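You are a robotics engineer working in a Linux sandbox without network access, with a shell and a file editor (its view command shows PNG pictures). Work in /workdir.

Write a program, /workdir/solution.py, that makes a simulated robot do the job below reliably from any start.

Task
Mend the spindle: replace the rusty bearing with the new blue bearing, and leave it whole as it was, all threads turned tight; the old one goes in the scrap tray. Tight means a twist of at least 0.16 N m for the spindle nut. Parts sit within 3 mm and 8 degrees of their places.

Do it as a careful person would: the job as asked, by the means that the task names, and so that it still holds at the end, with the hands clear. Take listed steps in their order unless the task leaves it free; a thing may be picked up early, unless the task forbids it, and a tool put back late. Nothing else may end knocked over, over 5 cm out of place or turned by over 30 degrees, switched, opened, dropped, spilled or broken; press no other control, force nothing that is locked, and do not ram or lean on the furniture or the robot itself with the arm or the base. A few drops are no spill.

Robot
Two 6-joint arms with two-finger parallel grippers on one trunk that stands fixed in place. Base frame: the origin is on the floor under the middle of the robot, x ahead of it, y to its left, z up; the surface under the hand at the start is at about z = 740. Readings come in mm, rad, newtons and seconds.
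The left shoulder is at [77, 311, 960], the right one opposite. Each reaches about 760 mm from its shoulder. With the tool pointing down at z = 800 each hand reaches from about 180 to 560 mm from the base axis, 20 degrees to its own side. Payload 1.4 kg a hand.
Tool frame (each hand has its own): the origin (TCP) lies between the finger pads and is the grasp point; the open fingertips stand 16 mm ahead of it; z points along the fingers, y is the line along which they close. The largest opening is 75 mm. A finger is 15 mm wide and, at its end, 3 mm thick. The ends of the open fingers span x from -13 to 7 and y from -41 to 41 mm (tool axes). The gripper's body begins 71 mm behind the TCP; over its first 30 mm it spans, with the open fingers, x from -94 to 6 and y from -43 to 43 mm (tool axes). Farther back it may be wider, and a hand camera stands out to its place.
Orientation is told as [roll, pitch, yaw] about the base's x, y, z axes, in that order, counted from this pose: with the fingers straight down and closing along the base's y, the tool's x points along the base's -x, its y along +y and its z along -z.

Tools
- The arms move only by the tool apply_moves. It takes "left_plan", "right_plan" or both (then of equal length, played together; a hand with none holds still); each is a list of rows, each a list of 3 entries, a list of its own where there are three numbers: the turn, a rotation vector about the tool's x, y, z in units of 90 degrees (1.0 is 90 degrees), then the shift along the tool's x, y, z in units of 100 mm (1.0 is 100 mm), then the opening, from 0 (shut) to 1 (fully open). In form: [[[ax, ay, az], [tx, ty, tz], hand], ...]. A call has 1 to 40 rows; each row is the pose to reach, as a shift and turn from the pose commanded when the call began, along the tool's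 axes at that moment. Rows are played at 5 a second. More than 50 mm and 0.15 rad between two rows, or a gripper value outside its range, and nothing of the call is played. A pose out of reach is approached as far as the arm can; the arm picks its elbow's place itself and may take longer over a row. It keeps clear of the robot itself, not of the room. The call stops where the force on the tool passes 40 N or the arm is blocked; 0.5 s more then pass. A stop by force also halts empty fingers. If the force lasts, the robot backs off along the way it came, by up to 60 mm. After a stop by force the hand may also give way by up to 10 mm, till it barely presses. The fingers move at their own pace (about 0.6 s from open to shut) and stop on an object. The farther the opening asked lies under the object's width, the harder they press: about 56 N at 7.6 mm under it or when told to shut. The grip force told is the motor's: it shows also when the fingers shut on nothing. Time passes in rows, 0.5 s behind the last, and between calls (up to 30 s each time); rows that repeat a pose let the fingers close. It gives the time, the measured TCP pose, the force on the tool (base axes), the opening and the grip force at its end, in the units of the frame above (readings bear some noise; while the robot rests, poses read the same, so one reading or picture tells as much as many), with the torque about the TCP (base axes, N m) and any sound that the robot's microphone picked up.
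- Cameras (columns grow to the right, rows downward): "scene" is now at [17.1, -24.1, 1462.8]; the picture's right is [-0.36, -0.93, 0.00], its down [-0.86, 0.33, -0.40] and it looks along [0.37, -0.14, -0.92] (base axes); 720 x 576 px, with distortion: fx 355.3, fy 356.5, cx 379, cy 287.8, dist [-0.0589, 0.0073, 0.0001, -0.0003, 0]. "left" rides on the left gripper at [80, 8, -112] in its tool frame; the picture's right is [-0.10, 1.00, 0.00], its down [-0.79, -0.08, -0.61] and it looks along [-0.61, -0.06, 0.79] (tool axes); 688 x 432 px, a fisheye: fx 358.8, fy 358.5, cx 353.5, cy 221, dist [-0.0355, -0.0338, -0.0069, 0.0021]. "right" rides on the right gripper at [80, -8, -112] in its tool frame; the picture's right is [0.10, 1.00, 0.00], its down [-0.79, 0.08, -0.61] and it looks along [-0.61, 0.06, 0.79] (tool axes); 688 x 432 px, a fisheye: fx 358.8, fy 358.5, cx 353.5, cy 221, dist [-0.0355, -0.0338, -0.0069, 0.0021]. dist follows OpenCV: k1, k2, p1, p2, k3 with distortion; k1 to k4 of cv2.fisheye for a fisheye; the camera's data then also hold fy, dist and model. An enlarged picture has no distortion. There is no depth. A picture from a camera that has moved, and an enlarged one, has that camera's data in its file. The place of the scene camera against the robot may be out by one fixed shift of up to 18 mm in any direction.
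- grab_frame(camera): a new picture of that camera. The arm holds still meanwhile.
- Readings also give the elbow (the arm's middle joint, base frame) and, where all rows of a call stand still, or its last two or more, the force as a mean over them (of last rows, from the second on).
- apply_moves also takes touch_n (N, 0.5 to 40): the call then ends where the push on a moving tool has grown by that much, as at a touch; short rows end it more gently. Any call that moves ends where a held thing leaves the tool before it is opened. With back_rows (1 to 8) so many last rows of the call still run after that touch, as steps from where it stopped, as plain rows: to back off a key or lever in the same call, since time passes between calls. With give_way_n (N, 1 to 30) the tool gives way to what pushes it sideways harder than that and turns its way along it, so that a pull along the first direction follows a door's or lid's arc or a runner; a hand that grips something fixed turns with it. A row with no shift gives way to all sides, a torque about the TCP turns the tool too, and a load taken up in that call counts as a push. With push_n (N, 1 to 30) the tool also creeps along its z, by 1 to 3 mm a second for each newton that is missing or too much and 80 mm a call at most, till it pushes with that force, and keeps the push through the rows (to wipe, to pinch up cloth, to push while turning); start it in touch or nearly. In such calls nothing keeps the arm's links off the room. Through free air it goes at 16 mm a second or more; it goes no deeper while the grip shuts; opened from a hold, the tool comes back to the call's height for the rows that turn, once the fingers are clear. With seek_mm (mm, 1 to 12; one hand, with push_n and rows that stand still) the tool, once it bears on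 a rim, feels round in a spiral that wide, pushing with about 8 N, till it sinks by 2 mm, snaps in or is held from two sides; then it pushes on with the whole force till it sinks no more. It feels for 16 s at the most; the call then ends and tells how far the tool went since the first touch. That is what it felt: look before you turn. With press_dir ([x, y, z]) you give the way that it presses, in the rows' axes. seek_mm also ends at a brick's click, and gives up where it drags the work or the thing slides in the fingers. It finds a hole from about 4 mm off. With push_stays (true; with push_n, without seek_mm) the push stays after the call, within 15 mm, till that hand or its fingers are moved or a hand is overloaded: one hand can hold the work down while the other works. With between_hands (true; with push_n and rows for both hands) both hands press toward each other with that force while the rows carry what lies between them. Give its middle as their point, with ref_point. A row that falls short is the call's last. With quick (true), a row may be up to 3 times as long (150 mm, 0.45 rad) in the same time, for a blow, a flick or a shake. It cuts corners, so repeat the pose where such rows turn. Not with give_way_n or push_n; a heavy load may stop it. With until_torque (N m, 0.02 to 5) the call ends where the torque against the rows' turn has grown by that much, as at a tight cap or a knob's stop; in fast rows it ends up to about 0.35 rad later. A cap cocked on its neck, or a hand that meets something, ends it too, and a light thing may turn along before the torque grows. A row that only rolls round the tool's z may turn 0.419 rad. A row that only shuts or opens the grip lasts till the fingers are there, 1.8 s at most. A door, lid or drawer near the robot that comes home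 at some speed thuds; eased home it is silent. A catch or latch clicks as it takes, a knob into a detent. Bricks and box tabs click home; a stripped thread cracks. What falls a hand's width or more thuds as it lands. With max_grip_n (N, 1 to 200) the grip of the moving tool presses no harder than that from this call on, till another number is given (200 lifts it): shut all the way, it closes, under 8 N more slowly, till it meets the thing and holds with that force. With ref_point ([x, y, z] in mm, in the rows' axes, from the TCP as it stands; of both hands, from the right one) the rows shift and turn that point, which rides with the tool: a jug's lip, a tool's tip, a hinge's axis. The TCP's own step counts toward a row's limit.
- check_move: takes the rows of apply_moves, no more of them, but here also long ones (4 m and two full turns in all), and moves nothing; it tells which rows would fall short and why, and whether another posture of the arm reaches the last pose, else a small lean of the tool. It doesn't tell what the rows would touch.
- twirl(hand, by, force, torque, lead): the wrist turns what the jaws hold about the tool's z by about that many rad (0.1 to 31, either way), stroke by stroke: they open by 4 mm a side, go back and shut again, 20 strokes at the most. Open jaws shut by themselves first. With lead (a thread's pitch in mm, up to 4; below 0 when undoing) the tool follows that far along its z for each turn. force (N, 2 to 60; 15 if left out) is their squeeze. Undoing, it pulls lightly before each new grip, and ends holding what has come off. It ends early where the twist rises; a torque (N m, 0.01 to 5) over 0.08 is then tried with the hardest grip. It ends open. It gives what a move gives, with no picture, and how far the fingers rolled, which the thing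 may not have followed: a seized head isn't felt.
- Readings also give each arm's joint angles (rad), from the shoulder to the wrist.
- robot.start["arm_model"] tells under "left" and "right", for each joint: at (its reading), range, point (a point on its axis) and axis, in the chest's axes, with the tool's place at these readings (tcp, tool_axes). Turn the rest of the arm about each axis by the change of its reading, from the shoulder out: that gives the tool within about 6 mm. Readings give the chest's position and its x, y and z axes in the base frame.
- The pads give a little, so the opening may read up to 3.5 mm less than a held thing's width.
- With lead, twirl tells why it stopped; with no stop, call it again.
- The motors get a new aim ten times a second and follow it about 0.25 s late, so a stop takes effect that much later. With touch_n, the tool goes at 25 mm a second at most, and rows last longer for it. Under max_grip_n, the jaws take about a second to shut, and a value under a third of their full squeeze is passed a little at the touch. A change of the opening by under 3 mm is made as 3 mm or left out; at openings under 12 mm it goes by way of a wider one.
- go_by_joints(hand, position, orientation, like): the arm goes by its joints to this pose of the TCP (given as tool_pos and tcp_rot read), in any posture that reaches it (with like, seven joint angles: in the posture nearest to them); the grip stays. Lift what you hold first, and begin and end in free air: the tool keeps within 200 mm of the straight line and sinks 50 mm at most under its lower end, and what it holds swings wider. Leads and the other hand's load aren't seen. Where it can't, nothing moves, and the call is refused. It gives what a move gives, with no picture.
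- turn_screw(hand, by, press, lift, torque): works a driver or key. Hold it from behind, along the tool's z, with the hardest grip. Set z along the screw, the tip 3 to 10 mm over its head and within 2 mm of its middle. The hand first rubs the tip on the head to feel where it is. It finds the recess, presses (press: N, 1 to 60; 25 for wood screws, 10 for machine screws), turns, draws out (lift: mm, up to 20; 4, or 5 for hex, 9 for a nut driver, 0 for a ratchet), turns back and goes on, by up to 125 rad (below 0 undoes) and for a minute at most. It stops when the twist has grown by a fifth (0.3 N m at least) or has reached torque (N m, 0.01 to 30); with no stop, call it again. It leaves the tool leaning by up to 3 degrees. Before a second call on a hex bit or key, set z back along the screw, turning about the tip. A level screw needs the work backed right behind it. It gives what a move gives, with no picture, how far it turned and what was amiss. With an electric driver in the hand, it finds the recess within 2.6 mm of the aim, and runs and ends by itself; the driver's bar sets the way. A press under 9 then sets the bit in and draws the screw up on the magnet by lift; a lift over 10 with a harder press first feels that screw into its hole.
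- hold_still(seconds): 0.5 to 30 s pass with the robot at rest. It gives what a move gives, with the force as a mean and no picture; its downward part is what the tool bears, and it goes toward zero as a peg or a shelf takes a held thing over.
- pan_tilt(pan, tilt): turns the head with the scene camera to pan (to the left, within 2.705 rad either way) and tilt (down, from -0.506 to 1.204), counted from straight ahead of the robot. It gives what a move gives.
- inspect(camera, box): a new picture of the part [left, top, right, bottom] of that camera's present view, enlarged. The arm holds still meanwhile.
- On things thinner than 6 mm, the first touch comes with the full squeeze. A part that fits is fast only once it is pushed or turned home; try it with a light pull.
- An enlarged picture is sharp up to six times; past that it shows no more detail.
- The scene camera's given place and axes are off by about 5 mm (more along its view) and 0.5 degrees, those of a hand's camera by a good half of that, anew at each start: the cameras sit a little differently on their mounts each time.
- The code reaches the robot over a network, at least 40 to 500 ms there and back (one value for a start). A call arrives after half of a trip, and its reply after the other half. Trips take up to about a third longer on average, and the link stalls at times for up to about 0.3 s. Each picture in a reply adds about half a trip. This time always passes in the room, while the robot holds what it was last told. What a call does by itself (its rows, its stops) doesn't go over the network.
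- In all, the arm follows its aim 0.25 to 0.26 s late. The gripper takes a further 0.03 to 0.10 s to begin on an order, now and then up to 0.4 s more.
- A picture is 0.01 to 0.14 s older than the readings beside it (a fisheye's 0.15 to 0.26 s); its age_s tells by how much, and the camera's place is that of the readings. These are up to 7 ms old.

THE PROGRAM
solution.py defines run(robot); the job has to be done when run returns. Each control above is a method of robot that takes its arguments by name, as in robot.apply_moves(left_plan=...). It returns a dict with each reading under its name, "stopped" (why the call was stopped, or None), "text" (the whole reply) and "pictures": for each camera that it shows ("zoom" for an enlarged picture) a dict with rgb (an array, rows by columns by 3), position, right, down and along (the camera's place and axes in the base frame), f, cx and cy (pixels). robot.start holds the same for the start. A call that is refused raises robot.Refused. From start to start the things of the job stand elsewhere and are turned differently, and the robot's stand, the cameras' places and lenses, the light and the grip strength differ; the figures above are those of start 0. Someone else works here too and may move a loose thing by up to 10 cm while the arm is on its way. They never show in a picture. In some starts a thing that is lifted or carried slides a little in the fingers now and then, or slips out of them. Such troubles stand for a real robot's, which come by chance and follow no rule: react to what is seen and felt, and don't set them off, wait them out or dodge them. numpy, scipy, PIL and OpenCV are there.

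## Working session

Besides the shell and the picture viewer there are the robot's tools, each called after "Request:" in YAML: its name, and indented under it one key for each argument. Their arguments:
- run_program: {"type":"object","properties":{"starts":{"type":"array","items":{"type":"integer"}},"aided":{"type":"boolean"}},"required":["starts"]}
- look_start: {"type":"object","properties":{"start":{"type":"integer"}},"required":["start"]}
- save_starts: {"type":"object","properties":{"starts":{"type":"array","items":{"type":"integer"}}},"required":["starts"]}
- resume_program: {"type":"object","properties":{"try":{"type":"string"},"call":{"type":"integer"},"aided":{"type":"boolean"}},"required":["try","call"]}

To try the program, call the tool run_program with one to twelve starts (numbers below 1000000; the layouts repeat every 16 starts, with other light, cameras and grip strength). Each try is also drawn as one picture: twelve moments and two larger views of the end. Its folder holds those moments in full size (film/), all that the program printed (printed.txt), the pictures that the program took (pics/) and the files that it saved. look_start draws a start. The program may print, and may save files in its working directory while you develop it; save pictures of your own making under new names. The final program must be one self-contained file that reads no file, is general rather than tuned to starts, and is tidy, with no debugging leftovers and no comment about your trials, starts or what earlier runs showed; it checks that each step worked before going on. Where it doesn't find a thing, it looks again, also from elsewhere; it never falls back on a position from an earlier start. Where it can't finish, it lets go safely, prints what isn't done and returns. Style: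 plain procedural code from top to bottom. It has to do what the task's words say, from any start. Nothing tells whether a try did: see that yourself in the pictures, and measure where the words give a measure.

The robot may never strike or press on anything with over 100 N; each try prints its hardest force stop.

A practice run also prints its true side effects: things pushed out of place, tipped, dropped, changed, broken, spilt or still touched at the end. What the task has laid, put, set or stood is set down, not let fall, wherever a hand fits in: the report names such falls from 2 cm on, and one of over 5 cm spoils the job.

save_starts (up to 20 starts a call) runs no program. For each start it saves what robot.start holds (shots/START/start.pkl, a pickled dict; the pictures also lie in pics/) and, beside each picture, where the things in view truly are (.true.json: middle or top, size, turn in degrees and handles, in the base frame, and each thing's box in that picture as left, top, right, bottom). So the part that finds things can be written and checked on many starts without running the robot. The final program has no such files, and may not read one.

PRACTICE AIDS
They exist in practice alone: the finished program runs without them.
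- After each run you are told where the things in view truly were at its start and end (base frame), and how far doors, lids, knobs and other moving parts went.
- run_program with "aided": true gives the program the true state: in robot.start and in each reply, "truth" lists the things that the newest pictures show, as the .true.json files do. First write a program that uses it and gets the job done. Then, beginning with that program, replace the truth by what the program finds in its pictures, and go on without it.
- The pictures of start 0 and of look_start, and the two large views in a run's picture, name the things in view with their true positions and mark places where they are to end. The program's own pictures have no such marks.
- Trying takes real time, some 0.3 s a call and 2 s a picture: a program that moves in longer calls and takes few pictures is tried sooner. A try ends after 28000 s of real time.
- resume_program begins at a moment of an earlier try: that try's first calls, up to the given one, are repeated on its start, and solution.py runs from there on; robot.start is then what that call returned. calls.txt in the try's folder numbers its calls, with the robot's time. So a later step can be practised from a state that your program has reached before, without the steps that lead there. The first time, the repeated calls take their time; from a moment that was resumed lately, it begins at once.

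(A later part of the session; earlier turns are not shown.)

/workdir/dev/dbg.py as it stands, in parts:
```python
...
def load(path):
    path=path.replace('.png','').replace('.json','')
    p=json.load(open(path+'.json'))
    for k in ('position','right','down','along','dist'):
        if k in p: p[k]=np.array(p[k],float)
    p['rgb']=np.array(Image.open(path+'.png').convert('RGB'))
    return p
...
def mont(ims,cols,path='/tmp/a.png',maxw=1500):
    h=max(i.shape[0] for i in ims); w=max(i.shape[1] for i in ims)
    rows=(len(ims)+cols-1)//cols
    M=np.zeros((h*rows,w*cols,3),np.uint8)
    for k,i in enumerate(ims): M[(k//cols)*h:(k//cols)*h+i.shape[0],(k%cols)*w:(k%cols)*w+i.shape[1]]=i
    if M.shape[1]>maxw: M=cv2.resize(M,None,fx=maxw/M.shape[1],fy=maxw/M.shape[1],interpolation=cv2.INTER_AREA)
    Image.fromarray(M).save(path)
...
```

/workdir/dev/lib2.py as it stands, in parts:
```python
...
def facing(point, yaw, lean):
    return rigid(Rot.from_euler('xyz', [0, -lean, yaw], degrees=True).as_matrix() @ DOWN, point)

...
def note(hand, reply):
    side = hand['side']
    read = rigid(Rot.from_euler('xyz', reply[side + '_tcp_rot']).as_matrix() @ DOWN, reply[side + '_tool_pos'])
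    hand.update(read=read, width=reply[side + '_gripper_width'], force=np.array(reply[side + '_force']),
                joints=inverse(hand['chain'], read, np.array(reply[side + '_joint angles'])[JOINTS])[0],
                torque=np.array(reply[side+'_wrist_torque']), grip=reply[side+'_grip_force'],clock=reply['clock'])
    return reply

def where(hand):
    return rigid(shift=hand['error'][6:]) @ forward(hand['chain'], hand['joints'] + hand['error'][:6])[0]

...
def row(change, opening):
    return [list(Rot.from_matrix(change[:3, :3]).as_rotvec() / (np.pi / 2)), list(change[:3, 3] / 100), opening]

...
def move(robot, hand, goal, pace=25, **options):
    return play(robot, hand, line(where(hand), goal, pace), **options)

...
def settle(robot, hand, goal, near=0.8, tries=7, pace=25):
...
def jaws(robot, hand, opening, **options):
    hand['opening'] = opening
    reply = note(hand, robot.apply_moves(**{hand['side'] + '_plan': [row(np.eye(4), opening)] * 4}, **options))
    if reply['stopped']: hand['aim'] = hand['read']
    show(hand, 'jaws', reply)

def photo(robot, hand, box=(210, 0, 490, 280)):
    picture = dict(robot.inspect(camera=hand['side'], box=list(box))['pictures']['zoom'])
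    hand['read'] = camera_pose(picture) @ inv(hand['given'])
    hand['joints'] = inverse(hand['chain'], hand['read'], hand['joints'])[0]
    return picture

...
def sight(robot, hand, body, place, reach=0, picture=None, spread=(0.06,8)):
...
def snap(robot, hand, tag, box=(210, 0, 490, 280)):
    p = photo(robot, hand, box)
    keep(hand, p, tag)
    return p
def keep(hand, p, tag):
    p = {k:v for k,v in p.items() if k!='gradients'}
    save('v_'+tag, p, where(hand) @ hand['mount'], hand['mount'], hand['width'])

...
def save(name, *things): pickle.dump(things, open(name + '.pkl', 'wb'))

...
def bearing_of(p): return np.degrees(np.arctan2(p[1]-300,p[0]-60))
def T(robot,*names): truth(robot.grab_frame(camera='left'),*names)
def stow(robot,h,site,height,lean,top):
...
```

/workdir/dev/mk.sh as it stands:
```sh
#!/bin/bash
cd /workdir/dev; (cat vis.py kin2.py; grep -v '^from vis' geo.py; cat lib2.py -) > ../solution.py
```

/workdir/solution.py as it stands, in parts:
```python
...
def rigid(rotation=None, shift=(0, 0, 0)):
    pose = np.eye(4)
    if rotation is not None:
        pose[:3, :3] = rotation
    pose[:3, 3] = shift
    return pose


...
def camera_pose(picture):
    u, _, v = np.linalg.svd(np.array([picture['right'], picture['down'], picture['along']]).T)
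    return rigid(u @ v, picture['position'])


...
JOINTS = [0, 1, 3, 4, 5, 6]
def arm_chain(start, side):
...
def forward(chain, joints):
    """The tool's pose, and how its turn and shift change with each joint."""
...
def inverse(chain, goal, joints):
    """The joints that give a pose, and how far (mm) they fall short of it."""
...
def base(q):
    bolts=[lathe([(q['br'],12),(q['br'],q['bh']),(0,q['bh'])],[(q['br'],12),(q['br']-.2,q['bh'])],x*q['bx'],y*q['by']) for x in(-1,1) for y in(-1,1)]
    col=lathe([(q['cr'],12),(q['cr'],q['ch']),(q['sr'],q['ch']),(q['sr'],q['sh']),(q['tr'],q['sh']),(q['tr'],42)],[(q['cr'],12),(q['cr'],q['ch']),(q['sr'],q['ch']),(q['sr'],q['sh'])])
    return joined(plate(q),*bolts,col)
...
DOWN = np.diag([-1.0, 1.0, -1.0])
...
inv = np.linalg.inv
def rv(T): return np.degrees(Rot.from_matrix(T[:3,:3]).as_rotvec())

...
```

```bash
cd /workdir; cut -c1-175 runs/013_start8/printed.txt | head -70; ls runs/013_start8/*.pkl | xargs -n1 basename | tr '\n' ' '; cat > /tmp/v.py <<'E'
import sys,pickle; sys.path.insert(0,'/workdir/dev')
from dbg import *
run=sys.argv[1]; cols=int(sys.argv[2])
mont([pickle.load(open(f'/workdir/runs/{run}/v_{t}.pkl','rb'))[0]['rgb'] for t in sys.argv[3:]],cols)
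E
python3 /tmp/v.py 013_start8 3 pul0 pulheld hou0 houheld185 in0 in2
```

```text
 270.1 move    [425.4 151.6 926.7] [ -0.2 -10.1 -22.1] F [-1.  1. -3.] T [ 0.01 -0.04  0.05] w 30.3 35.8 
 271.8 move    [379.1 259.7 929.2] [ -0.1 -10.4  -7.2] F [ 5. -1.  1.] T [0.01 0.06 0.02] w 30.3 35.2 
 274.8 settle  [378.8 260.4 765.3] [ -0.1 -10.8  -7.1] F [-0. -0.  1.] T [0.02 0.07 0.03] w 30.3 35.1 [2.1, 1.7]
 276.6 move    [375.4 259.9 756. ] [  0.1 -10.3  -7.3] F [ 0. -1.  0.] T [ 0.04  0.03 -0.01] w 30.3 35.2 stopped in row 5 (left hand): the force on the tool changed by as much
 278.3 jaws    [374.8 257.3 757. ] [ -0.3 -10.4  -7.3] F [-0. -1.  1.] T [-0.09  0.01 -0.03] w 50.3 0.1 
 279.6 move    [375.3 258.7 816.9] [ -0.3 -10.1  -7.2] F [-0. -0. -3.] T [-0.06 -0.06  0.02] w 50.3 0.1 
 281.3 jaws    [375.5 259.2 817.1] [ -0.2 -10.3  -7.3] F [ 0. -0. -3.] T [-0.05 -0.03  0.03] w 75.1 0.1 
       truth spindle nut [377.0, 259.0, 747.0] -176.0 0 [32.0, 32.0, 14.0] [740.0, 754.0]
 283.7 move    [376.1 259.5 919.9] [  0.2 -14.6 -21.7] F [ 4. -0.  0.] T [-0.03  0.05  0.09] w 75.1 0.0 
 286.5 settle  [400.7 149.8 914.3] [  0.2 -15.  -21.9] F [-5.  3. -2.] T [-0.02 -0.04 -0.06] w 75.1 0.1 [2.3, 0.8]
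       sight 0.79 chg [ 0.01 -0.02  0.14] [ 0.59  0.64 -0.21] left [ 0.04  0.03 -0.02] at [-28.11   0.44 174.12] err [ 4.  4.  2. 15. 30. 11.] [ 3.5 -2.1  0.3]
 288.0 move    [401.5 152.  920.3] [  0.  -14.8 -21.9] F [ 1. -1.  1.] T [-0.01 -0.02  0.03] w 75.1 0.0 
 291.3 settle  [430.6 151.4 903.3] [ 0.4 -4.9 48.3] F [-7.  3. -2.] T [ 0.04 -0.07 -0.07] w 75.1 0.1 [1.9]
       sight 0.78 chg [ 0.08  0.15 -0.21] [-0.39 -0.71  0.29] left [ 0.   -0.03  0.03] at [  1.36   0.29 163.63] err [ 5.  2.  4. 17. 30. 10.] [ 4.  -2.5  0.3]
 295.2 move    [431.5 151.  916.6] [ -0.2 -14.1 -21.8] F [ 7. -3.  1.] T [0.05 0.06 0.1 ] w 75.1 0.1 
 296.1 settle  [430.9 151.1 898.8] [  0.3 -10.5 -21.9] F [-1.  1. -1.] T [-0.03  0.    0.  ] w 75.1 0.1 [1.7]
       sight 0.78 chg [-0.09  0.03  0.25] [ 0.54  0.71 -0.02] left [ 0.03  0.03 -0.  ] at [  2.18   1.63 158.5 ] err [ 3.  2.  4. 17. 29. 10.] [ 4.3 -2.5  0.1]
 303.0 settle  [430.  149.9 853.2] [  0.1 -10.8 -22.1] F [-3.  2.  0.] T [ 0.01 -0.03  0.08] w 75.1 0.1 [1.8, 4.4, 5.0, 3.7, 3.2, 1.5, 0.3]
 305.3 jaws    [429.5 149.9 853.6] [  0.2 -10.7 -22.2] F [-0. -0.  1.] T [-0.02  0.04 -0.01] w 48.5 36.0 
 308.7 move    [429.1 151.5 903.8] [ -0.  -10.  -21.7] F [-0. -0. -3.] T [ 0.   -0.05  0.03] w 48.5 35.5 
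       truth spindle housing [430.0, 150.0, 807.0] -90.0 0 [54.0, 54.0, 55.0] [780.0, 835.0]
       truth belt pulley [429.0, 150.0, 891.0] -90.0 1 [50.0, 50.0, 23.0] [879.0, 903.0]
 310.4 move    [428.3 152.  924.9] [ -0.1  -9.9 -21.9] F [-6.  2. -4.] T [ 0.02 -0.08  0.09] w 48.5 35.4 
 312.3 move    [457.7 280.2 928.8] [  0.1 -10.6  -2.9] F [-2. -0. -1.] T [-0.03  0.02 -0.04] w 48.5 35.7 
 317.2 settle  [458.4 279.6 774.1] [  0.1 -10.7  -2.9] F [-3.  1. -1.] T [ 0.03 -0.03 -0.02] w 48.5 35.7 [3.4, 1.8, 3.2, 1.9]
 319.7 move    [455.9 281.4 763.3] [  0.1 -10.2  -2.7] F [ 2. -1.  1.] T [ 0.02  0.03 -0.02] w 48.5 36.2 stopped in row 6 (left hand): the force on the tool changed by as much
 321.4 jaws    [454.6 281.6 762.4] [  0.1 -10.   -2.7] F [ 2. -1.  0.] T [0.02 0.02 0.  ] w 68.5 0.0 
 322.7 move    [450.3 281.9 819.6] [-0.1 -9.5 -2.7] F [-2.  0. -2.] T [ 0.03 -0.06  0.01] w 68.5 0.0 
 324.2 jaws    [450.5 281.8 819.7] [-0.1 -9.5 -2.7] F [-2. -1. -2.] T [ 0.04 -0.04  0.01] w 74.7 0.1 
       truth belt pulley [457.0, 279.0, 751.0] -71.0 0 [50.0, 50.0, 23.0] [740.0, 763.0]
 326.5 move    [451.4 281.9 918.3] [ -0.5 -14.3 -22. ] F [-2. -0. -4.] T [ 0.03 -0.05  0.08] w 74.7 0.1 
 329.4 settle  [398.5 150.9 914.3] [ -0.2 -14.9 -22.1] F [-1. -0. -2.] T [-0.02  0.01 -0.03] w 74.7 0.1 [3.5, 1.8]
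       sight 0.8 chg [-0.04  0.   -0.2 ] [-0.92 -1.3  -0.8 ] left [-0.05 -0.07 -0.05] at [-31.52  -0.58 173.63] err [ 4.  0.  5. 18. 28.  9.] [ 4.1 -3.3 -0.7]
 330.8 move    [394.9 150.1 920. ] [ -0.2 -14.7 -22.5] F [-4.  2. -2.] T [-0.05 -0.06 -0.02] w 74.7 0.0 
 335.0 settle  [429.8 149.9 899.6] [ 0.1 -4.8 47.9] F [-5.  2. -1.] T [-0.04 -0.03 -0.03] w 74.7 0.0 [3.4, 0.4]
       sight 0.77 chg [0.07 0.06 0.22] [0.86 1.91 0.78] left [0.05 0.1  0.06] at [  1.5    1.47 160.1 ] err [ 1. -1.  4. 20. 29.  9.] [ 4.5 -2.9 -0.6]
 339.0 move    [429.1 153.  916.7] [ -0.2 -14.2 -22.2] F [ 4. -1.  0.] T [0.05 0.01 0.05] w 74.7 0.0 
 342.8 settle  [430.7 149.9 889.4] [  0.1 -15.  -21.8] F [ 0. -0. -2.] T [-0.08 -0.05  0.03] w 74.7 0.1 [3.8, 7.2, 3.2, 0.8]
       sight 0.78 chg [-0.09  0.04 -0.02] [-0.45 -1.24 -0.73] left [-0.01 -0.07 -0.05] at [  0.91  -1.01 148.76] err [ 3.  0.  3. 21. 28. 11.] [ 4.4 -3.1 -1.3]
 346.5 settle  [430.3 149.1 825.2] [ -0.2 -15.1 -22.2] F [-4.  1. -1.] T [-0.05 -0.03  0.  ] w 74.7 0.0 [5.3, 5.0, 1.0]
 348.6 jaws    [430.7 149.5 825. ] [ -0.1 -15.1 -22.1] F [-2. -0.  0.] T [0.03 0.   0.01] w 53.3 35.7 
 349.9 move    [430.  149.4 828.8] [ -0.1 -15.1 -22.2] F [ 1.  0. -4.] T [-0.07 -0.1  -0.04] w 53.3 35.8 
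 351.6 move    [430.3 150.8 844.5] [  0.  -15.4 -22.1] F [ 0. -0. -3.] T [-0.06 -0.1  -0.04] w 53.3 35.7 
 354.2 move    [430.1 149.6 873.1] [ -0.1 -15.3 -22.2] F [-2.  0. -5.] T [-0.07 -0.11 -0.03] w 53.3 35.2 
 357.1 move    [425.4 152.1 917.4] [ -0.1 -13.8 -22.1] F [-0. -0. -4.] T [-0.01 -0.09 -0.02] w 53.3 35.6 
       truth blue bearing [319.0, 76.0, 746.0] 3.0 0 [42.0, 42.0, 12.0] [740.0, 752.0]
       truth bearing spacer [430.0, 150.0, 806.0] -90.0 0 [28.0, 28.0, 24.0] [794.0, 818.0]
       truth blue bearing [430.0, 150.0, 824.0] -90.0 0 [42.0, 42.0, 12.0] [818.0, 830.0]
       truth spindle housing [424.0, 152.0, 899.0] -90.0 1 [54.0, 54.0, 55.0] [871.0, 927.0]
       truth belt pulley [457.0, 279.0, 751.0] -71.0 0 [50.0, 50.0, 23.0] [740.0, 763.0]
       truth spindle nut [377.0, 259.0, 747.0] -176.0 0 [32.0, 32.0, 14.0] [740.0, 754.0]
       truth rusty bearing [430.0, 150.0, 788.0] -90.0 0 [42.0, 42.0, 12.0] [782.0, 794.0]
       truth scrap tray [477.0, -2.0, 753.0] 113.0 0 [150.0, 110.0, 26.0] [740.0, 766.0]
       truth spindle leaflet [721.0, 216.0, 873.0] -92.0 0 [420.0, 193.0, 265.0] [740.0, 1005.0]
 358.6 move    [423.3 152.5 923.5] [ -0.1 -13.9 -22.1] F [ 0.  1. -4.] T [-0.03 -0.09 -0.01] w 53.3 35.5 
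 361.1 move    [437.3 372.2 926. ] [  0.1 -13.6  10.3] F [ 1.  1. -2.] T [ 0.01  0.09 -0.06] w 53.3 34.9 
 365.9 settle  [440.1 370.6 797.7] [ -0.1 -15.1  10.7] F [-0. -2. -6.] T [ 0.   -0.04  0.04] w 53.3 35.3 [5.5, 5.1, 2.8, 0.8]
 368.7 move    [435.2 370.2 785.2] [  0.1 -14.   10.3] F [ 0. -1.  1.] T [ 0.   -0.04 -0.04] w 53.3 34.6 stopped in row 6 (left hand): the force on the tool changed by as much
 370.4 jaws    [435.2 370.3 785.1] [  0.2 -14.   10.1] F [ 0. -0. -0.] T [ 0.01 -0.01  0.05] w 73.3 0.1 
 371.8 move    [434.1 369.5 844.9] [  0.2 -13.5  10. ] F [-3. -0. -3.] T [-0.01 -0.06  0.03] w 73.3 0.0 
 373.2 jaws    [434.2 369.8 845. ] [  0.2 -13.5  10. ] F [-1. -0. -2.] T [ 0.03 -0.04  0.02] w 73.3 0.1 
       truth spindle housing [435.0, 369.0, 767.0] -57.0 0 [54.0, 54.0, 55.0] [740.0, 795.0]
 375.7 move    [433.9 370.4 918.8] [ -0.2 -14.5 -22.1] F [-2. -1. -3.] T [ 0.07 -0.07  0.08] w 73.3 0.0 
 379.1 settle  [401.2 149.1 915.4] [ -0.  -15.1 -22.1] F [-7.  4. -3.] T [-0.12 -0.08 -0.06] w 73.3 0.1 [6.0, 1.6]
       sight 0.68 chg [-0.64 -0.51 -0.27] [-0.97  2.18 -0.47] left [-0.12  0.21 -0.09] at [-28.68   1.   175.33] err [ 5. -8.  3. 24. 25. 11.] [ 4.3 -0.2 -4.5]
 380.6 move    [398.6 152.4 916.8] [ -0.1 -14.7 -22.1] F [-4.  3. -2.] T [-0.01 -0.04 -0.02] w 73.3 0.1 
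 384.8 settle  [429.3 150.2 899.6] [ 0.1 -4.9 47.7] F [-7.  1. -1.] T [ 0.02 -0.08 -0.06] w 73.3 0.0 [2.0, 0.8]
       sight 0.66 chg [ 0.01 -0.16 -0.24] [-0.47 -0.75  0.38] left [-0.04 -0.02  0.01] at [  0.02  -0.45 160.09] err [  7. -10.   3.  24.  26.  10.] [ 4.1 -0.2 -4.8]
 388.8 move    [427.5 150.2 917.6] [ -0.1 -14.2 -22.4] F [ 6. -3.  2.] T [0.07 0.   0.13] w 73.3 0.0 
 391.2 settle  [409.5 150.1 879.5] [  0.1   5.1 -22.2] F [-7.  3. -1.] T [-0.02 -0.07 -0.06] w 73.3 0.0 [2.1, 0.6]
a.pkl v_hou0.pkl v_hou1.pkl v_hou2.pkl v_hou_b.pkl v_houheld110.pkl v_houheld185.pkl v_in0.pkl v_in1.pkl v_in2.pkl v_in3.pkl v_nut1.pkl v_pul0.pkl v_pul1.pkl v_pul2.pkl v_pul_b.pkl v_pulgrip.pkl v_pulheld.pkl 
```

View /tmp/a.png

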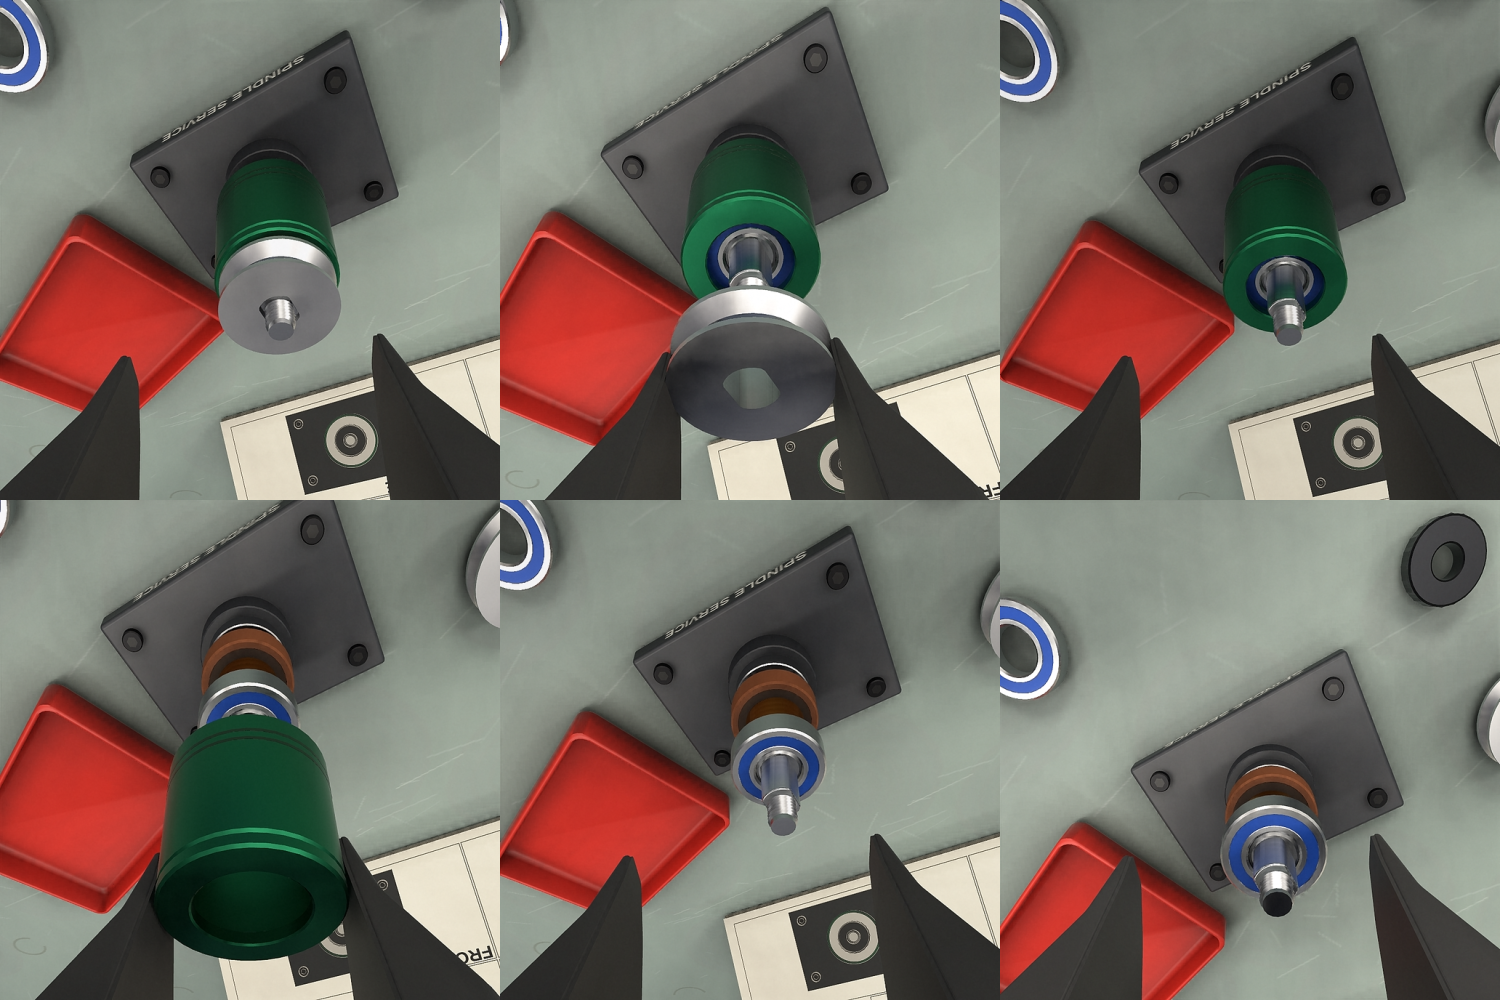

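```bash
cd /workdir/dev; python3 - <<'E'
src=open('/workdir/solution.py').read().split('def run(')[0]
exec(src)
for s in range(0,16,2):
    st=pickle.load(open(f'/workdir/shots/{s}/start.pkl','rb'))
    out=[]
    for side in('left','right'):
        read = rigid(Rot.from_euler('xyz', st[side + '_tcp_rot']).as_matrix() @ DOWN, st[side + '_tool_pos'])
        g=inv(read)@camera_pose(st['pictures'][side]); out+=[g[:3,3],rv(g)]
    print(s,*out)
for s in (0,8):
    st=pickle.load(open(f'/workdir/shots/{s}/start.pkl','rb')); print(st.keys()); print({k:v for k,v in st['pictures']['scene'].items() if k!='rgb'})
E
grep given ../runs/*/printed.txt; tail -2 ../runs/013_start8/calls.txt
```

```text
0 [  79.58    7.14 -111.79] [-28.43 -31.26  91.8 ] [  80.07   -7.85 -111.86] [-30.55 -27.7   81.06]
2 [  78.74    7.63 -112.45] [-28.39 -31.13  91.87] [  80.11   -7.38 -111.93] [-30.6  -27.5   81.16]
4 [  79.81    8.62 -112.3 ] [-28.46 -31.46  91.87] [  80.43   -7.45 -111.77] [-30.52 -27.84  81.13]
6 [  80.23    7.22 -112.01] [-28.48 -31.45  91.7 ] [  79.84   -7.84 -112.1 ] [-30.56 -27.78  81.06]
8 [  79.33    7.74 -111.86] [-28.49 -31.35  91.76] [  80.06   -7.49 -111.88] [-30.6  -27.84  80.95]
10 [  80.37    8.73 -111.93] [-28.48 -31.36  91.84] [  80.41   -8.04 -111.77] [-30.68 -27.77  81.06]
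12 [  80.05    8.62 -112.07] [-28.38 -31.41  91.7 ] [  80.7    -8.08 -111.92] [-30.54 -27.82  81.15]
14 [  79.09    8.19 -112.23] [-28.44 -31.4   91.68] [  80.13   -7.32 -111.9 ] [-30.55 -27.73  81.04]
dict_keys(['stopped', 'text', 'clock', 'left_tool_pos', 'left_tcp_rot', 'left_force', 'left_wrist_torque', 'left_gripper_width', 'left_grip_force', 'left_joint angles', 'left_elbow', 'right_tool_pos', 'right_tcp_rot', 'right_force', 'right_wrist_torque', 'right_gripper_width', 'right_grip_force', 'right_joint angles', 'right_elbow', 'chest position', 'chest axes', 'head pan, tilt', 'pictures', 'arm_model'])
{'position': array([  17.1,  -24.1, 1462.8]), 'right': array([-0.36, -0.93,  0.  ]), 'down': array([-0.86,  0.33, -0.4 ]), 'along': array([ 0.37, -0.14, -0.92]), 'f': 355.3, 'cx': 379.0, 'cy': 287.8, 'fy': 356.5, 'dist': array([-0.06,  0.01,  0.  , -0.  ,  0.  ]), 'model': 'radial', 'age_s': 0.045}
dict_keys(['stopped', 'text', 'clock', 'left_tool_pos', 'left_tcp_rot', 'left_force', 'left_wrist_torque', 'left_gripper_width', 'left_grip_force', 'left_joint angles', 'left_elbow', 'right_tool_pos', 'right_tcp_rot', 'right_force', 'right_wrist_torque', 'right_gripper_width', 'right_grip_force', 'right_joint angles', 'right_elbow', 'chest position', 'chest axes', 'head pan, tilt', 'pictures', 'arm_model'])
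{'position': array([  30.1,   15.4, 1471.1]), 'right': array([ 0.2 , -0.98,  0.  ]), 'down': array([-0.85, -0.17, -0.5 ]), 'along': array([ 0.49,  0.1 , -0.86]), 'f': 352.9, 'cx': 379.0, 'cy': 287.8, 'fy': 354.0, 'dist': array([-0.06,  0.01,  0.  , -0.  ,  0.  ]), 'model': 'radial', 'age_s': 0.024}
../runs/006_start8/printed.txt:given [  79.34    7.41 -111.77] [-28.51 -31.32  91.81]
../runs/009_start0/printed.txt:given [  79.15    7.33 -111.66] [-28.33 -31.32  91.84]
../runs/009_start15/printed.txt:given [  79.84    8.68 -111.87] [-28.43 -31.52  91.74]
../runs/009_start8/printed.txt:given [  79.31    7.93 -111.16] [-28.42 -31.33  91.74]
../runs/012_start0/printed.txt:given [  79.24    7.41 -111.44] [-28.39 -31.39  91.73]
../runs/012_start8/printed.txt:given [  79.31    7.93 -111.16] [-28.42 -31.33  91.74]
216 396.3 s inspect
217 396.8 s grab_frame
```

```bash
cd /workdir/dev; python3 - <<'E'
import re
s=open('lib2.py').read()
s=s.replace("""    hand['read'] = camera_pose(picture) @ inv(hand['given'])
    hand['joints'] = inverse(hand['chain'], hand['read'], hand['joints'])[0]
""","")
s=s.replace("""    reply = note(hand, robot.apply_moves(**{hand['side'] + '_plan': [row(np.eye(4), opening)] * 4}, **options))
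    if reply['stopped']: hand['aim'] = hand['read']
""","""    aim = hand['read']
    reply = note(hand, robot.apply_moves(**{hand['side'] + '_plan': [row(inv(hand['aim']) @ aim, opening)] * 4}, **options))
    hand['aim'] = hand['read'] if reply['stopped'] else aim
""")
open('lib2.py','w').write(s)
E
./mk.sh <<'E'
def run(robot):
    h,sp,b=load('013_start8/a'); note(h,robot.start); place=rigid(shift=sp)
    most=base(Q)
    for name,foot,site in (('up',78,(340,340)),('spacer',54,(520,360)),('rusty',42,(400,450))):
        move(robot,h,facing([*where(h)[:2,3],920],b,15))
        settle(robot,h,facing(sp+[0,0,150],b,15),2)
        keep(h,sight(robot,h,most,place,30),f'{name}0')
        settle(robot,h,facing(sp+[0,0,foot+19],b,15))
        snap(robot,h,name+'open')
        jaws(robot,h,0,max_grip_n=40)
        snap(robot,h,name+'grip')
        move(robot,h,facing(sp+[0,0,165],b,15),5)
        snap(robot,h,name+'held'); T(robot,'bearing')
        stow(robot,h,site,19,15,930)
        snap(robot,h,name+'_b'); T(robot,'bearing')
    for k,(d,yaw,lean) in enumerate([([-30,0,175],0,15),([0,0,160],70,5),([-20,0,140],0,-5),([-20,0,140],20,-15),([0,0,150],0,15)]):
        move(robot,h,facing([*where(h)[:2,3],920],b,15))
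        settle(robot,h,facing(sp+d,b+yaw,lean),2)
        keep(h,sight(robot,h,most,place,30),f'bare{k}')
        snap(robot,h,f'barez{k}',(290,40,430,180))
    settle(robot,h,facing(sp+[-20,0,150],b,-30),2)
    snap(robot,h,'side')
    T(robot)
    move(robot,h,facing(sp+[0,0,180],b,15))
    save('a',h,sp,b)
E
python3 - <<'E'
src=open('/workdir/solution.py').read().split('def run(')[0]
exec(src)
for s,sp in ((8,(430,150)),(11,(530,250)),(0,(380,50))):
    L,=load(f'010_start{s}/sys'); st=pickle.load(open(f'/workdir/shots/{s}/start.pkl','rb')); ch=arm_chain(st,'left')
    q=inverse(ch,facing([*sp,960],bearing_of(sp),12),np.array(st['left_joint angles'])[JOINTS])[0]
    J=forward(ch,q)[1]
    tau=np.array([J.T@np.r_[l[4]*1000,l[3]] for l in L])/1000; lead=np.array([l[0]-l[1] for l in L])/1000
    print(s,[ (round(np.polyfit(lead[:,j],tau[:,j],1)[0]),round(np.corrcoef(lead[:,j],tau[:,j])[0,1],2),round(tau[:,j].std(),2)) for j in range(6)])
E
```

```text
8 [(-31, np.float64(-0.5), np.float64(0.24)), (-18, np.float64(-0.3), np.float64(0.66)), (-57, np.float64(-0.37), np.float64(1.21)), (-13, np.float64(-0.08), np.float64(0.86)), (4, np.float64(0.21), np.float64(0.1)), (-7, np.float64(-0.62), np.float64(0.06))]
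11 [(-41, np.float64(-0.58), np.float64(0.31)), (0, np.float64(0.0), np.float64(1.07)), (-9, np.float64(-0.06), np.float64(1.67)), (-13, np.float64(-0.06), np.float64(1.65)), (2, np.float64(0.14), np.float64(0.11)), (-6, np.float64(-0.55), np.float64(0.06))]
0 [(-34, np.float64(-0.51), np.float64(0.28)), (-13, np.float64(-0.21), np.float64(0.62)), (-65, np.float64(-0.32), np.float64(1.29)), (12, np.float64(0.06), np.float64(0.99)), (0, np.float64(0.02), np.float64(0.11)), (-7, np.float64(-0.55), np.float64(0.06))]
```

Request:
resume_program:
  try: "runs/013_start8"
  call: 215
  aided: true

```text
start 8: the program crashed; ended at 516 s after 94 calls; force stops 0; side effects: none; picture: runs/014_start8/film.png
truly, at the start (base frame, mm): blue bearing middle [319.0, 76.0, 746.0], turned 3.0 degrees; spindle housing middle [430.0, 150.0, 807.0], turned -90.0 degrees; belt pulley middle [430.0, 150.0, 841.0], turned -90.0 degrees; spindle nut middle [430.0, 150.0, 861.0], turned -90.0 degrees; scrap tray top [477.0, -2.0, 744.0], turned 113.0 degrees; scrap tray middle [477.0, -2.0, 753.0], turned 113.0 degrees
truly, at the end (base frame, mm): blue bearing middle [319.0, 76.0, 746.0], turned 3.0 degrees; bearing spacer middle [515.0, 361.0, 752.0], turned -65.0 degrees; blue bearing middle [338.0, 342.0, 746.0], turned -60.0 degrees; spindle housing middle [435.0, 369.0, 767.0], turned -57.0 degrees; belt pulley middle [457.0, 279.0, 751.0], turned -71.0 degrees; spindle nut middle [377.0, 259.0, 747.0], turned -176.0 degrees; rusty bearing middle [400.0, 453.0, 746.0], turned -42.0 degrees; scrap tray top [477.0, -2.0, 744.0], turned 113.0 degrees; scrap tray middle [477.0, -2.0, 753.0], turned 113.0 degrees; spindle leaflet middle [721.0,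 216.0, 873.0], turned -92.0 degrees
4] [-0.3 -4.4 48. ] F [-5.  2. -0.] T [ 0.04 -0.06 -0.07] w 74.7 0.1 [1.7]
       sight 0.78 chg [-0.36  0.05 -0.19] [ 0.04  1.93 -0.57] left [ 0.01  0.15 -0.04] at [ -1.27   2.17 160.83] err [ 6. -4. -1. 30. 33. 11.] [ 6.6 -3.1 -2.9]
 503.7 move    [426.8 151.8 919.6] [ -0.6 -14.7 -21.8] F [ 9. -2.  1.] T [-0.03  0.05  0.1 ] w 74.7 0.0 
 505.2 settle  [408.6 150.7 882.1] [ -0.2   4.8 -22. ] F [-6.  2. -0.] T [-0.08 -0.05 -0.05] w 74.7 0.0 [2.0]
       sight 0.75 chg [ 0.06 -0.18  0.53] [ 1.87 -1.5  -0.94] left [ 0.12 -0.15 -0.08] at [-19.61  -0.7  141.26] err [ 4. -3. -3. 27. 33. 14.] [ 7.1 -4.8 -3.6]
 507.6 move    [411.1 149.8 919.9] [ -0.3 -15.  -22. ] F [ 6. -2.  0.] T [0.04 0.07 0.06] w 74.7 0.1 
 509.7 settle  [410.5 150.6 882.4] [-0.5 14.9 -2. ] F [-12.   3.  -2.] T [ 0.02 -0.09 -0.08] w 74.7 0.1 [1.7]
       sight 0.78 chg [ 0.27 -0.46 -0.2 ] [-0.84 -1.28 -0.96] left [-0.09 -0.07 -0.08] at [-20.27  -0.56 141.48] err [ 8. -1. -6. 25. 36. 16.] [ 5.9 -4.5 -4. ]
 512.7 move    [409.  150.9 920.4] [ -0.4 -14.8 -21.8] F [ 7. -3.  1.] T [-0.06  0.08  0.07] w 74.7 0.0 
 514.9 settle  [431.4 150.9 890.1] [  0.  -14.9 -21.9] F [-5.  2. -1.] T [-0.01  0.02  0.  ] w 74.7 0.1 [3.7, 1.7]
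       sight 0.73 chg [0.16 0.54 0.14] [-1.41  1.64  1.3 ] left [-0.04  0.08  0.15] at [  0.04   2.5  151.24] err [ 7.  3. -0. 21. 36. 16.] [ 5.4 -3.9 -0.1]
Traceback (most recent call last):
  File "solution.py", line 474, in run
    settle(robot,h,facing(sp+[-20,0,150],b,-30),2)
    ~~~~~~^^^^^^^^^^^^^^^^^^^^^^^^^^^^^^^^^^^^^^^^
  File "solution.py", line 384, in settle
    move(robot, hand, goal, pace, quiet=True)
    ~~~~^^^^^^^^^^^^^^^^^^^^^^^^^^^^^^^^^^^^^
  File "solution.py", line 376, in move
    return play(robot, hand, line(where(hand), goal, pace), **options)
  File "solution.py", line 365, in play
    reply = note(hand, robot.apply_moves(**{hand['side'] + '_plan': rows + rows[-1:] * rest}, **options))
                       ~~~~~~~~~~~~~~~~~^^^^^^^^^^^^^^^^^^^^^^^^^^^^^^^^^^^^^^^^^^^^^^^^^^^^^^^^^^^^^^^^
Refused: row 7 steps farther than a row can; nothing moved
```

```bash
cd /workdir; cut -c1-150 runs/014_start8/printed.txt | grep -v truth | head -48; python3 /tmp/v.py 014_start8 3 barez1 barez3 barez4 spacer0 spacerheld rustyheld
```

```text
 397.2 move    [424.8 150.1 917.8] [  0.  -14.5 -22.4] F [ 0.  0. -2.] T [-0.02 -0.06 -0.05] w 73.3 0.0 
 400.1 settle  [429.9 150.2 886.9] [ -0.1 -14.8 -22.3] F [-7.  3. -2.] T [-0.02 -0.04 -0.03] w 73.3 0.1 [2.7, 4.3, 1.9]
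       sight 0.6 chg [0.33 0.15 0.21] [1.06 0.15 0.48] left [ 0.09 -0.04  0.05] at [  0.86   0.4  147.32] err [10. -7.  4. 29. 38. 16.] [ 7.5 -4.6 -3.
 404.8 settle  [429.6 149.8 835.7] [ -0.1 -15.  -22. ] F [-4.  1. -1.] T [ 0.   -0.04  0.04] w 73.3 0.0 [4.1, 3.4, 1.5, 0.9]
 406.6 jaws    [429.9 149.8 835.6] [ -0.  -15.1 -22.4] F [ 3. -2.  0.] T [ 0.03 -0.01  0.07] w 45.1 0.1 
 410.4 move    [426.5 152.8 899.9] [  0.1 -14.2 -22.1] F [-1. -1. -4.] T [-0.08 -0.06  0.02] w 41.1 36.3 
 412.1 move    [423.3 154.3 924.7] [  0.1 -14.  -22.1] F [ 1. -1. -4.] T [-0.01 -0.1   0.04] w 41.1 36.0 
 414.6 move    [338.7 340.6 930.3] [  0.1 -14.4   7.6] F [ 2. -0.  1.] T [0.04 0.   0.14] w 41.1 36.0 
 420.3 settle  [340.5 339.1 770.6] [ -0.2 -14.8   7.9] F [-1.  0. -1.] T [ 0.01 -0.07  0.06] w 41.1 35.9 [5.3, 4.5, 2.5, 3.4, 1.1]
 422.5 move    [336.9 341.1 756.8] [  0.2 -14.1   8.2] F [ 0. -2.  1.] T [ 0.05  0.   -0.01] w 41.1 36.2 stopped in row 6 (left hand): the force on th
 424.2 jaws    [336.8 341.  756.8] [  0.3 -14.1   8. ] F [ 1. -0.  0.] T [-0.04  0.02 -0.02] w 61.0 0.0 
 425.5 move    [334.6 341.9 818. ] [  0.3 -13.8   8.3] F [-0. -1. -2.] T [ 0.03 -0.09  0.06] w 61.0 0.0 
 426.9 jaws    [333.8 342.6 818. ] [  0.4 -13.7   8.4] F [ 2. -0. -0.] T [ 0.05 -0.04  0.02] w 74.7 0.1 
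 429.4 move    [331.4 344.1 920.4] [  0.  -14.6 -21.8] F [-1. -0. -2.] T [ 0.05 -0.07  0.09] w 74.7 0.0 
 431.9 settle  [429.3 150.9 889.7] [ -0.1 -14.8 -22.1] F [-6.  3. -1.] T [-0.06 -0.08 -0.04] w 74.7 0.2 [1.2]
       sight 0.65 chg [-0.06  0.07  0.08] [0.81 0.83 0.69] left [0.05 0.05 0.05] at [  0.     1.7  150.32] err [ 8. -7.  3. 30. 37. 16.] [ 8.  -4.2 -2
 436.8 settle  [429.5 150.4 811.7] [  0.1 -15.  -22.1] F [-4.  1.  0.] T [ 0.03 -0.03  0.  ] w 74.7 0.0 [2.5, 2.1, 1.5, 1.0]
 438.6 jaws    [430.  150.8 812.1] [  0.2 -15.1 -22.2] F [ 1. -0. -1.] T [-0.01 -0.01  0.  ] w 32.9 0.1 
 443.4 move    [427.5 149.5 900.6] [ -0.2 -14.1 -21.9] F [-1.  0. -4.] T [-0.02 -0.06 -0.04] w 26.6 35.5 
 445.1 move    [424.7 150.8 927.2] [  0.3 -14.  -22.4] F [-0.  1. -2.] T [-0.06 -0.03  0.05] w 26.6 35.4 
 448.1 move    [516.5 362.8 928.7] [  0.5 -14.4   7.5] F [ 0. -1. -1.] T [0.05 0.06 0.04] w 26.6 35.5 
 452.1 settle  [521.2 360.2 770.8] [ -0.2 -15.3   7.7] F [ 3.  0. -1.] T [ 0.05  0.12 -0.01] w 26.6 34.8 [4.4, 4.9, 1.3]
 454.5 move    [514.2 359.3 758.5] [  0.1 -14.    7.3] F [-3. -0.  1.] T [ 0.   -0.09 -0.02] w 26.6 34.8 stopped in row 6 (left hand): the force on th
 456.2 jaws    [514.2 359.4 758.6] [  0.1 -14.1   7.3] F [-0. -0.  0.] T [-0.05  0.01 -0.02] w 46.6 0.0 
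 457.5 move    [513.4 358.9 814.9] [  0.2 -13.9   7.1] F [-1. -0. -3.] T [-0.05 -0.12 -0.01] w 46.6 0.0 
 459.0 jaws    [513.3 358.6 812.9] [  0.5 -13.9   6.9] F [-1.  1.  0.] T [-0.03 -0.04 -0.04] w 74.7 0.0 
 461.5 move    [512.4 359.  916.8] [  0.3 -14.6 -22.2] F [-3. -1. -3.] T [ 0.07 -0.07  0.09] w 74.7 0.0 
 465.1 settle  [429.6 150.6 889.4] [  0.4 -14.8 -22.1] F [ 5. -3. -0.] T [ 0.08 -0.06 -0.03] w 74.7 0.1 [2.4, 0.9]
       sight 0.66 chg [ 0.11  0.1  -0.29] [-0.58 -0.8  -1.22] left [-0.   -0.04 -0.06] at [ -0.93  -0.11 148.22] err [10. -6.  4. 30. 37. 15.] [ 8.  -
 467.3 settle  [430.1 149.8 801.3] [  0.4 -14.6 -22.3] F [ 2. -1.  1.] T [0.05 0.06 0.04] w 74.7 0.1 [0.7]
 469.1 jaws    [429.6 149.7 800.7] [  0.3 -14.6 -22.5] F [-4.  0.  0.] T [-0.02 -0.01 -0.01] w 41.1 27.7 
 474.3 move    [428.2 149.7 897.1] [  0.2 -14.  -22.3] F [-1. -0. -3.] T [-0.02 -0.04  0.  ] w 41.1 35.4 
 475.9 move    [427.4 150.2 924.6] [  0.1 -14.2 -22.2] F [-3.  1. -4.] T [ 0.01 -0.06 -0.02] w 41.1 35.4 
 479.2 move    [396.9 449.3 930.3] [  0.5 -14.7  23.6] F [-6. -4. -2.] T [ 0.05 -0.07  0.  ] w 40.7 35.6 
 481.3 settle  [400.4 450.9 770.1] [  0.4 -14.6  23.7] F [1. 0. 1.] T [ 0.    0.09 -0.05] w 40.7 35.0 [1.3]
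 483.4 move    [398.8 451.2 760. ] [  0.5 -14.5  23.7] F [1. 0. 1.] T [0.   0.04 0.03] w 40.7 35.5 stopped in row 6 (left hand): the force on the tool
 485.1 jaws    [398.8 451.2 759.8] [  0.4 -14.5  23.8] F [ 0. -0.  0.] T [ 0.01 -0.02  0.05] w 60.7 0.1 
 486.4 move    [396.  449.2 819.2] [  0.4 -13.9  23.8] F [-1.  0. -4.] T [ 0.03 -0.09  0.03] w 60.7 0.1 
 487.9 jaws    [395.4 448.9 818.5] [  0.1 -13.7  23.8] F [ 2.  1. -1.] T [-0.01 -0.01  0.01] w 74.7 0.0 
 490.9 move    [392.7 449.8 918.3] [ -0.6 -14.8 -21.5] F [-1. -0. -2.] T [ 0.09 -0.02  0.06] w 74.7 0.0 
 494.1 settle  [400.6 149.4 917.3] [ -0.4 -14.9 -21.6] F [-7.  3. -2.] T [-0.01 -0.07  0.02] w 74.7 0.1 [1.6]
       sight 0.74 chg [-0.29 -0.13  0.03] [0.03 0.08 1.35] left [-0.03  0.03  0.06] at [-29.33  -0.51 178.54] err [10. -7.  1. 30. 36. 16.] [ 7.6 -3.9
 495.9 move    [401.1 148.8 920.7] [ -0.4 -15.2 -22.1] F [-3.  1. -2.] T [-0.05 -0.01  0.04] w 74.7 0.1 
 499.2 settle  [428.7 150.4 901.4] [-0.3 -4.4 48. ] F [-5.  2. -0.] T [ 0.04 -0.06 -0.07] w 74.7 0.1 [1.7]
       sight 0.78 chg [-0.36  0.05 -0.19] [ 0.04  1.93 -0.57] left [ 0.01  0.15 -0.04] at [ -1.27   2.17 160.83] err [ 6. -4. -1. 30. 33. 11.] [ 6.6 -
 503.7 move    [426.8 151.8 919.6] [ -0.6 -14.7 -21.8] F [ 9. -2.  1.] T [-0.03  0.05  0.1 ] w 74.7 0.0 
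 505.2 settle  [408.6 150.7 882.1] [ -0.2   4.8 -22. ] F [-6.  2. -0.] T [-0.08 -0.05 -0.05] w 74.7 0.0 [2.0]
       sight 0.75 chg [ 0.06 -0.18  0.53] [ 1.87 -1.5  -0.94] left [ 0.12 -0.15 -0.08] at [-19.61  -0.7  141.26] err [ 4. -3. -3. 27. 33. 14.] [ 7.1 -
```

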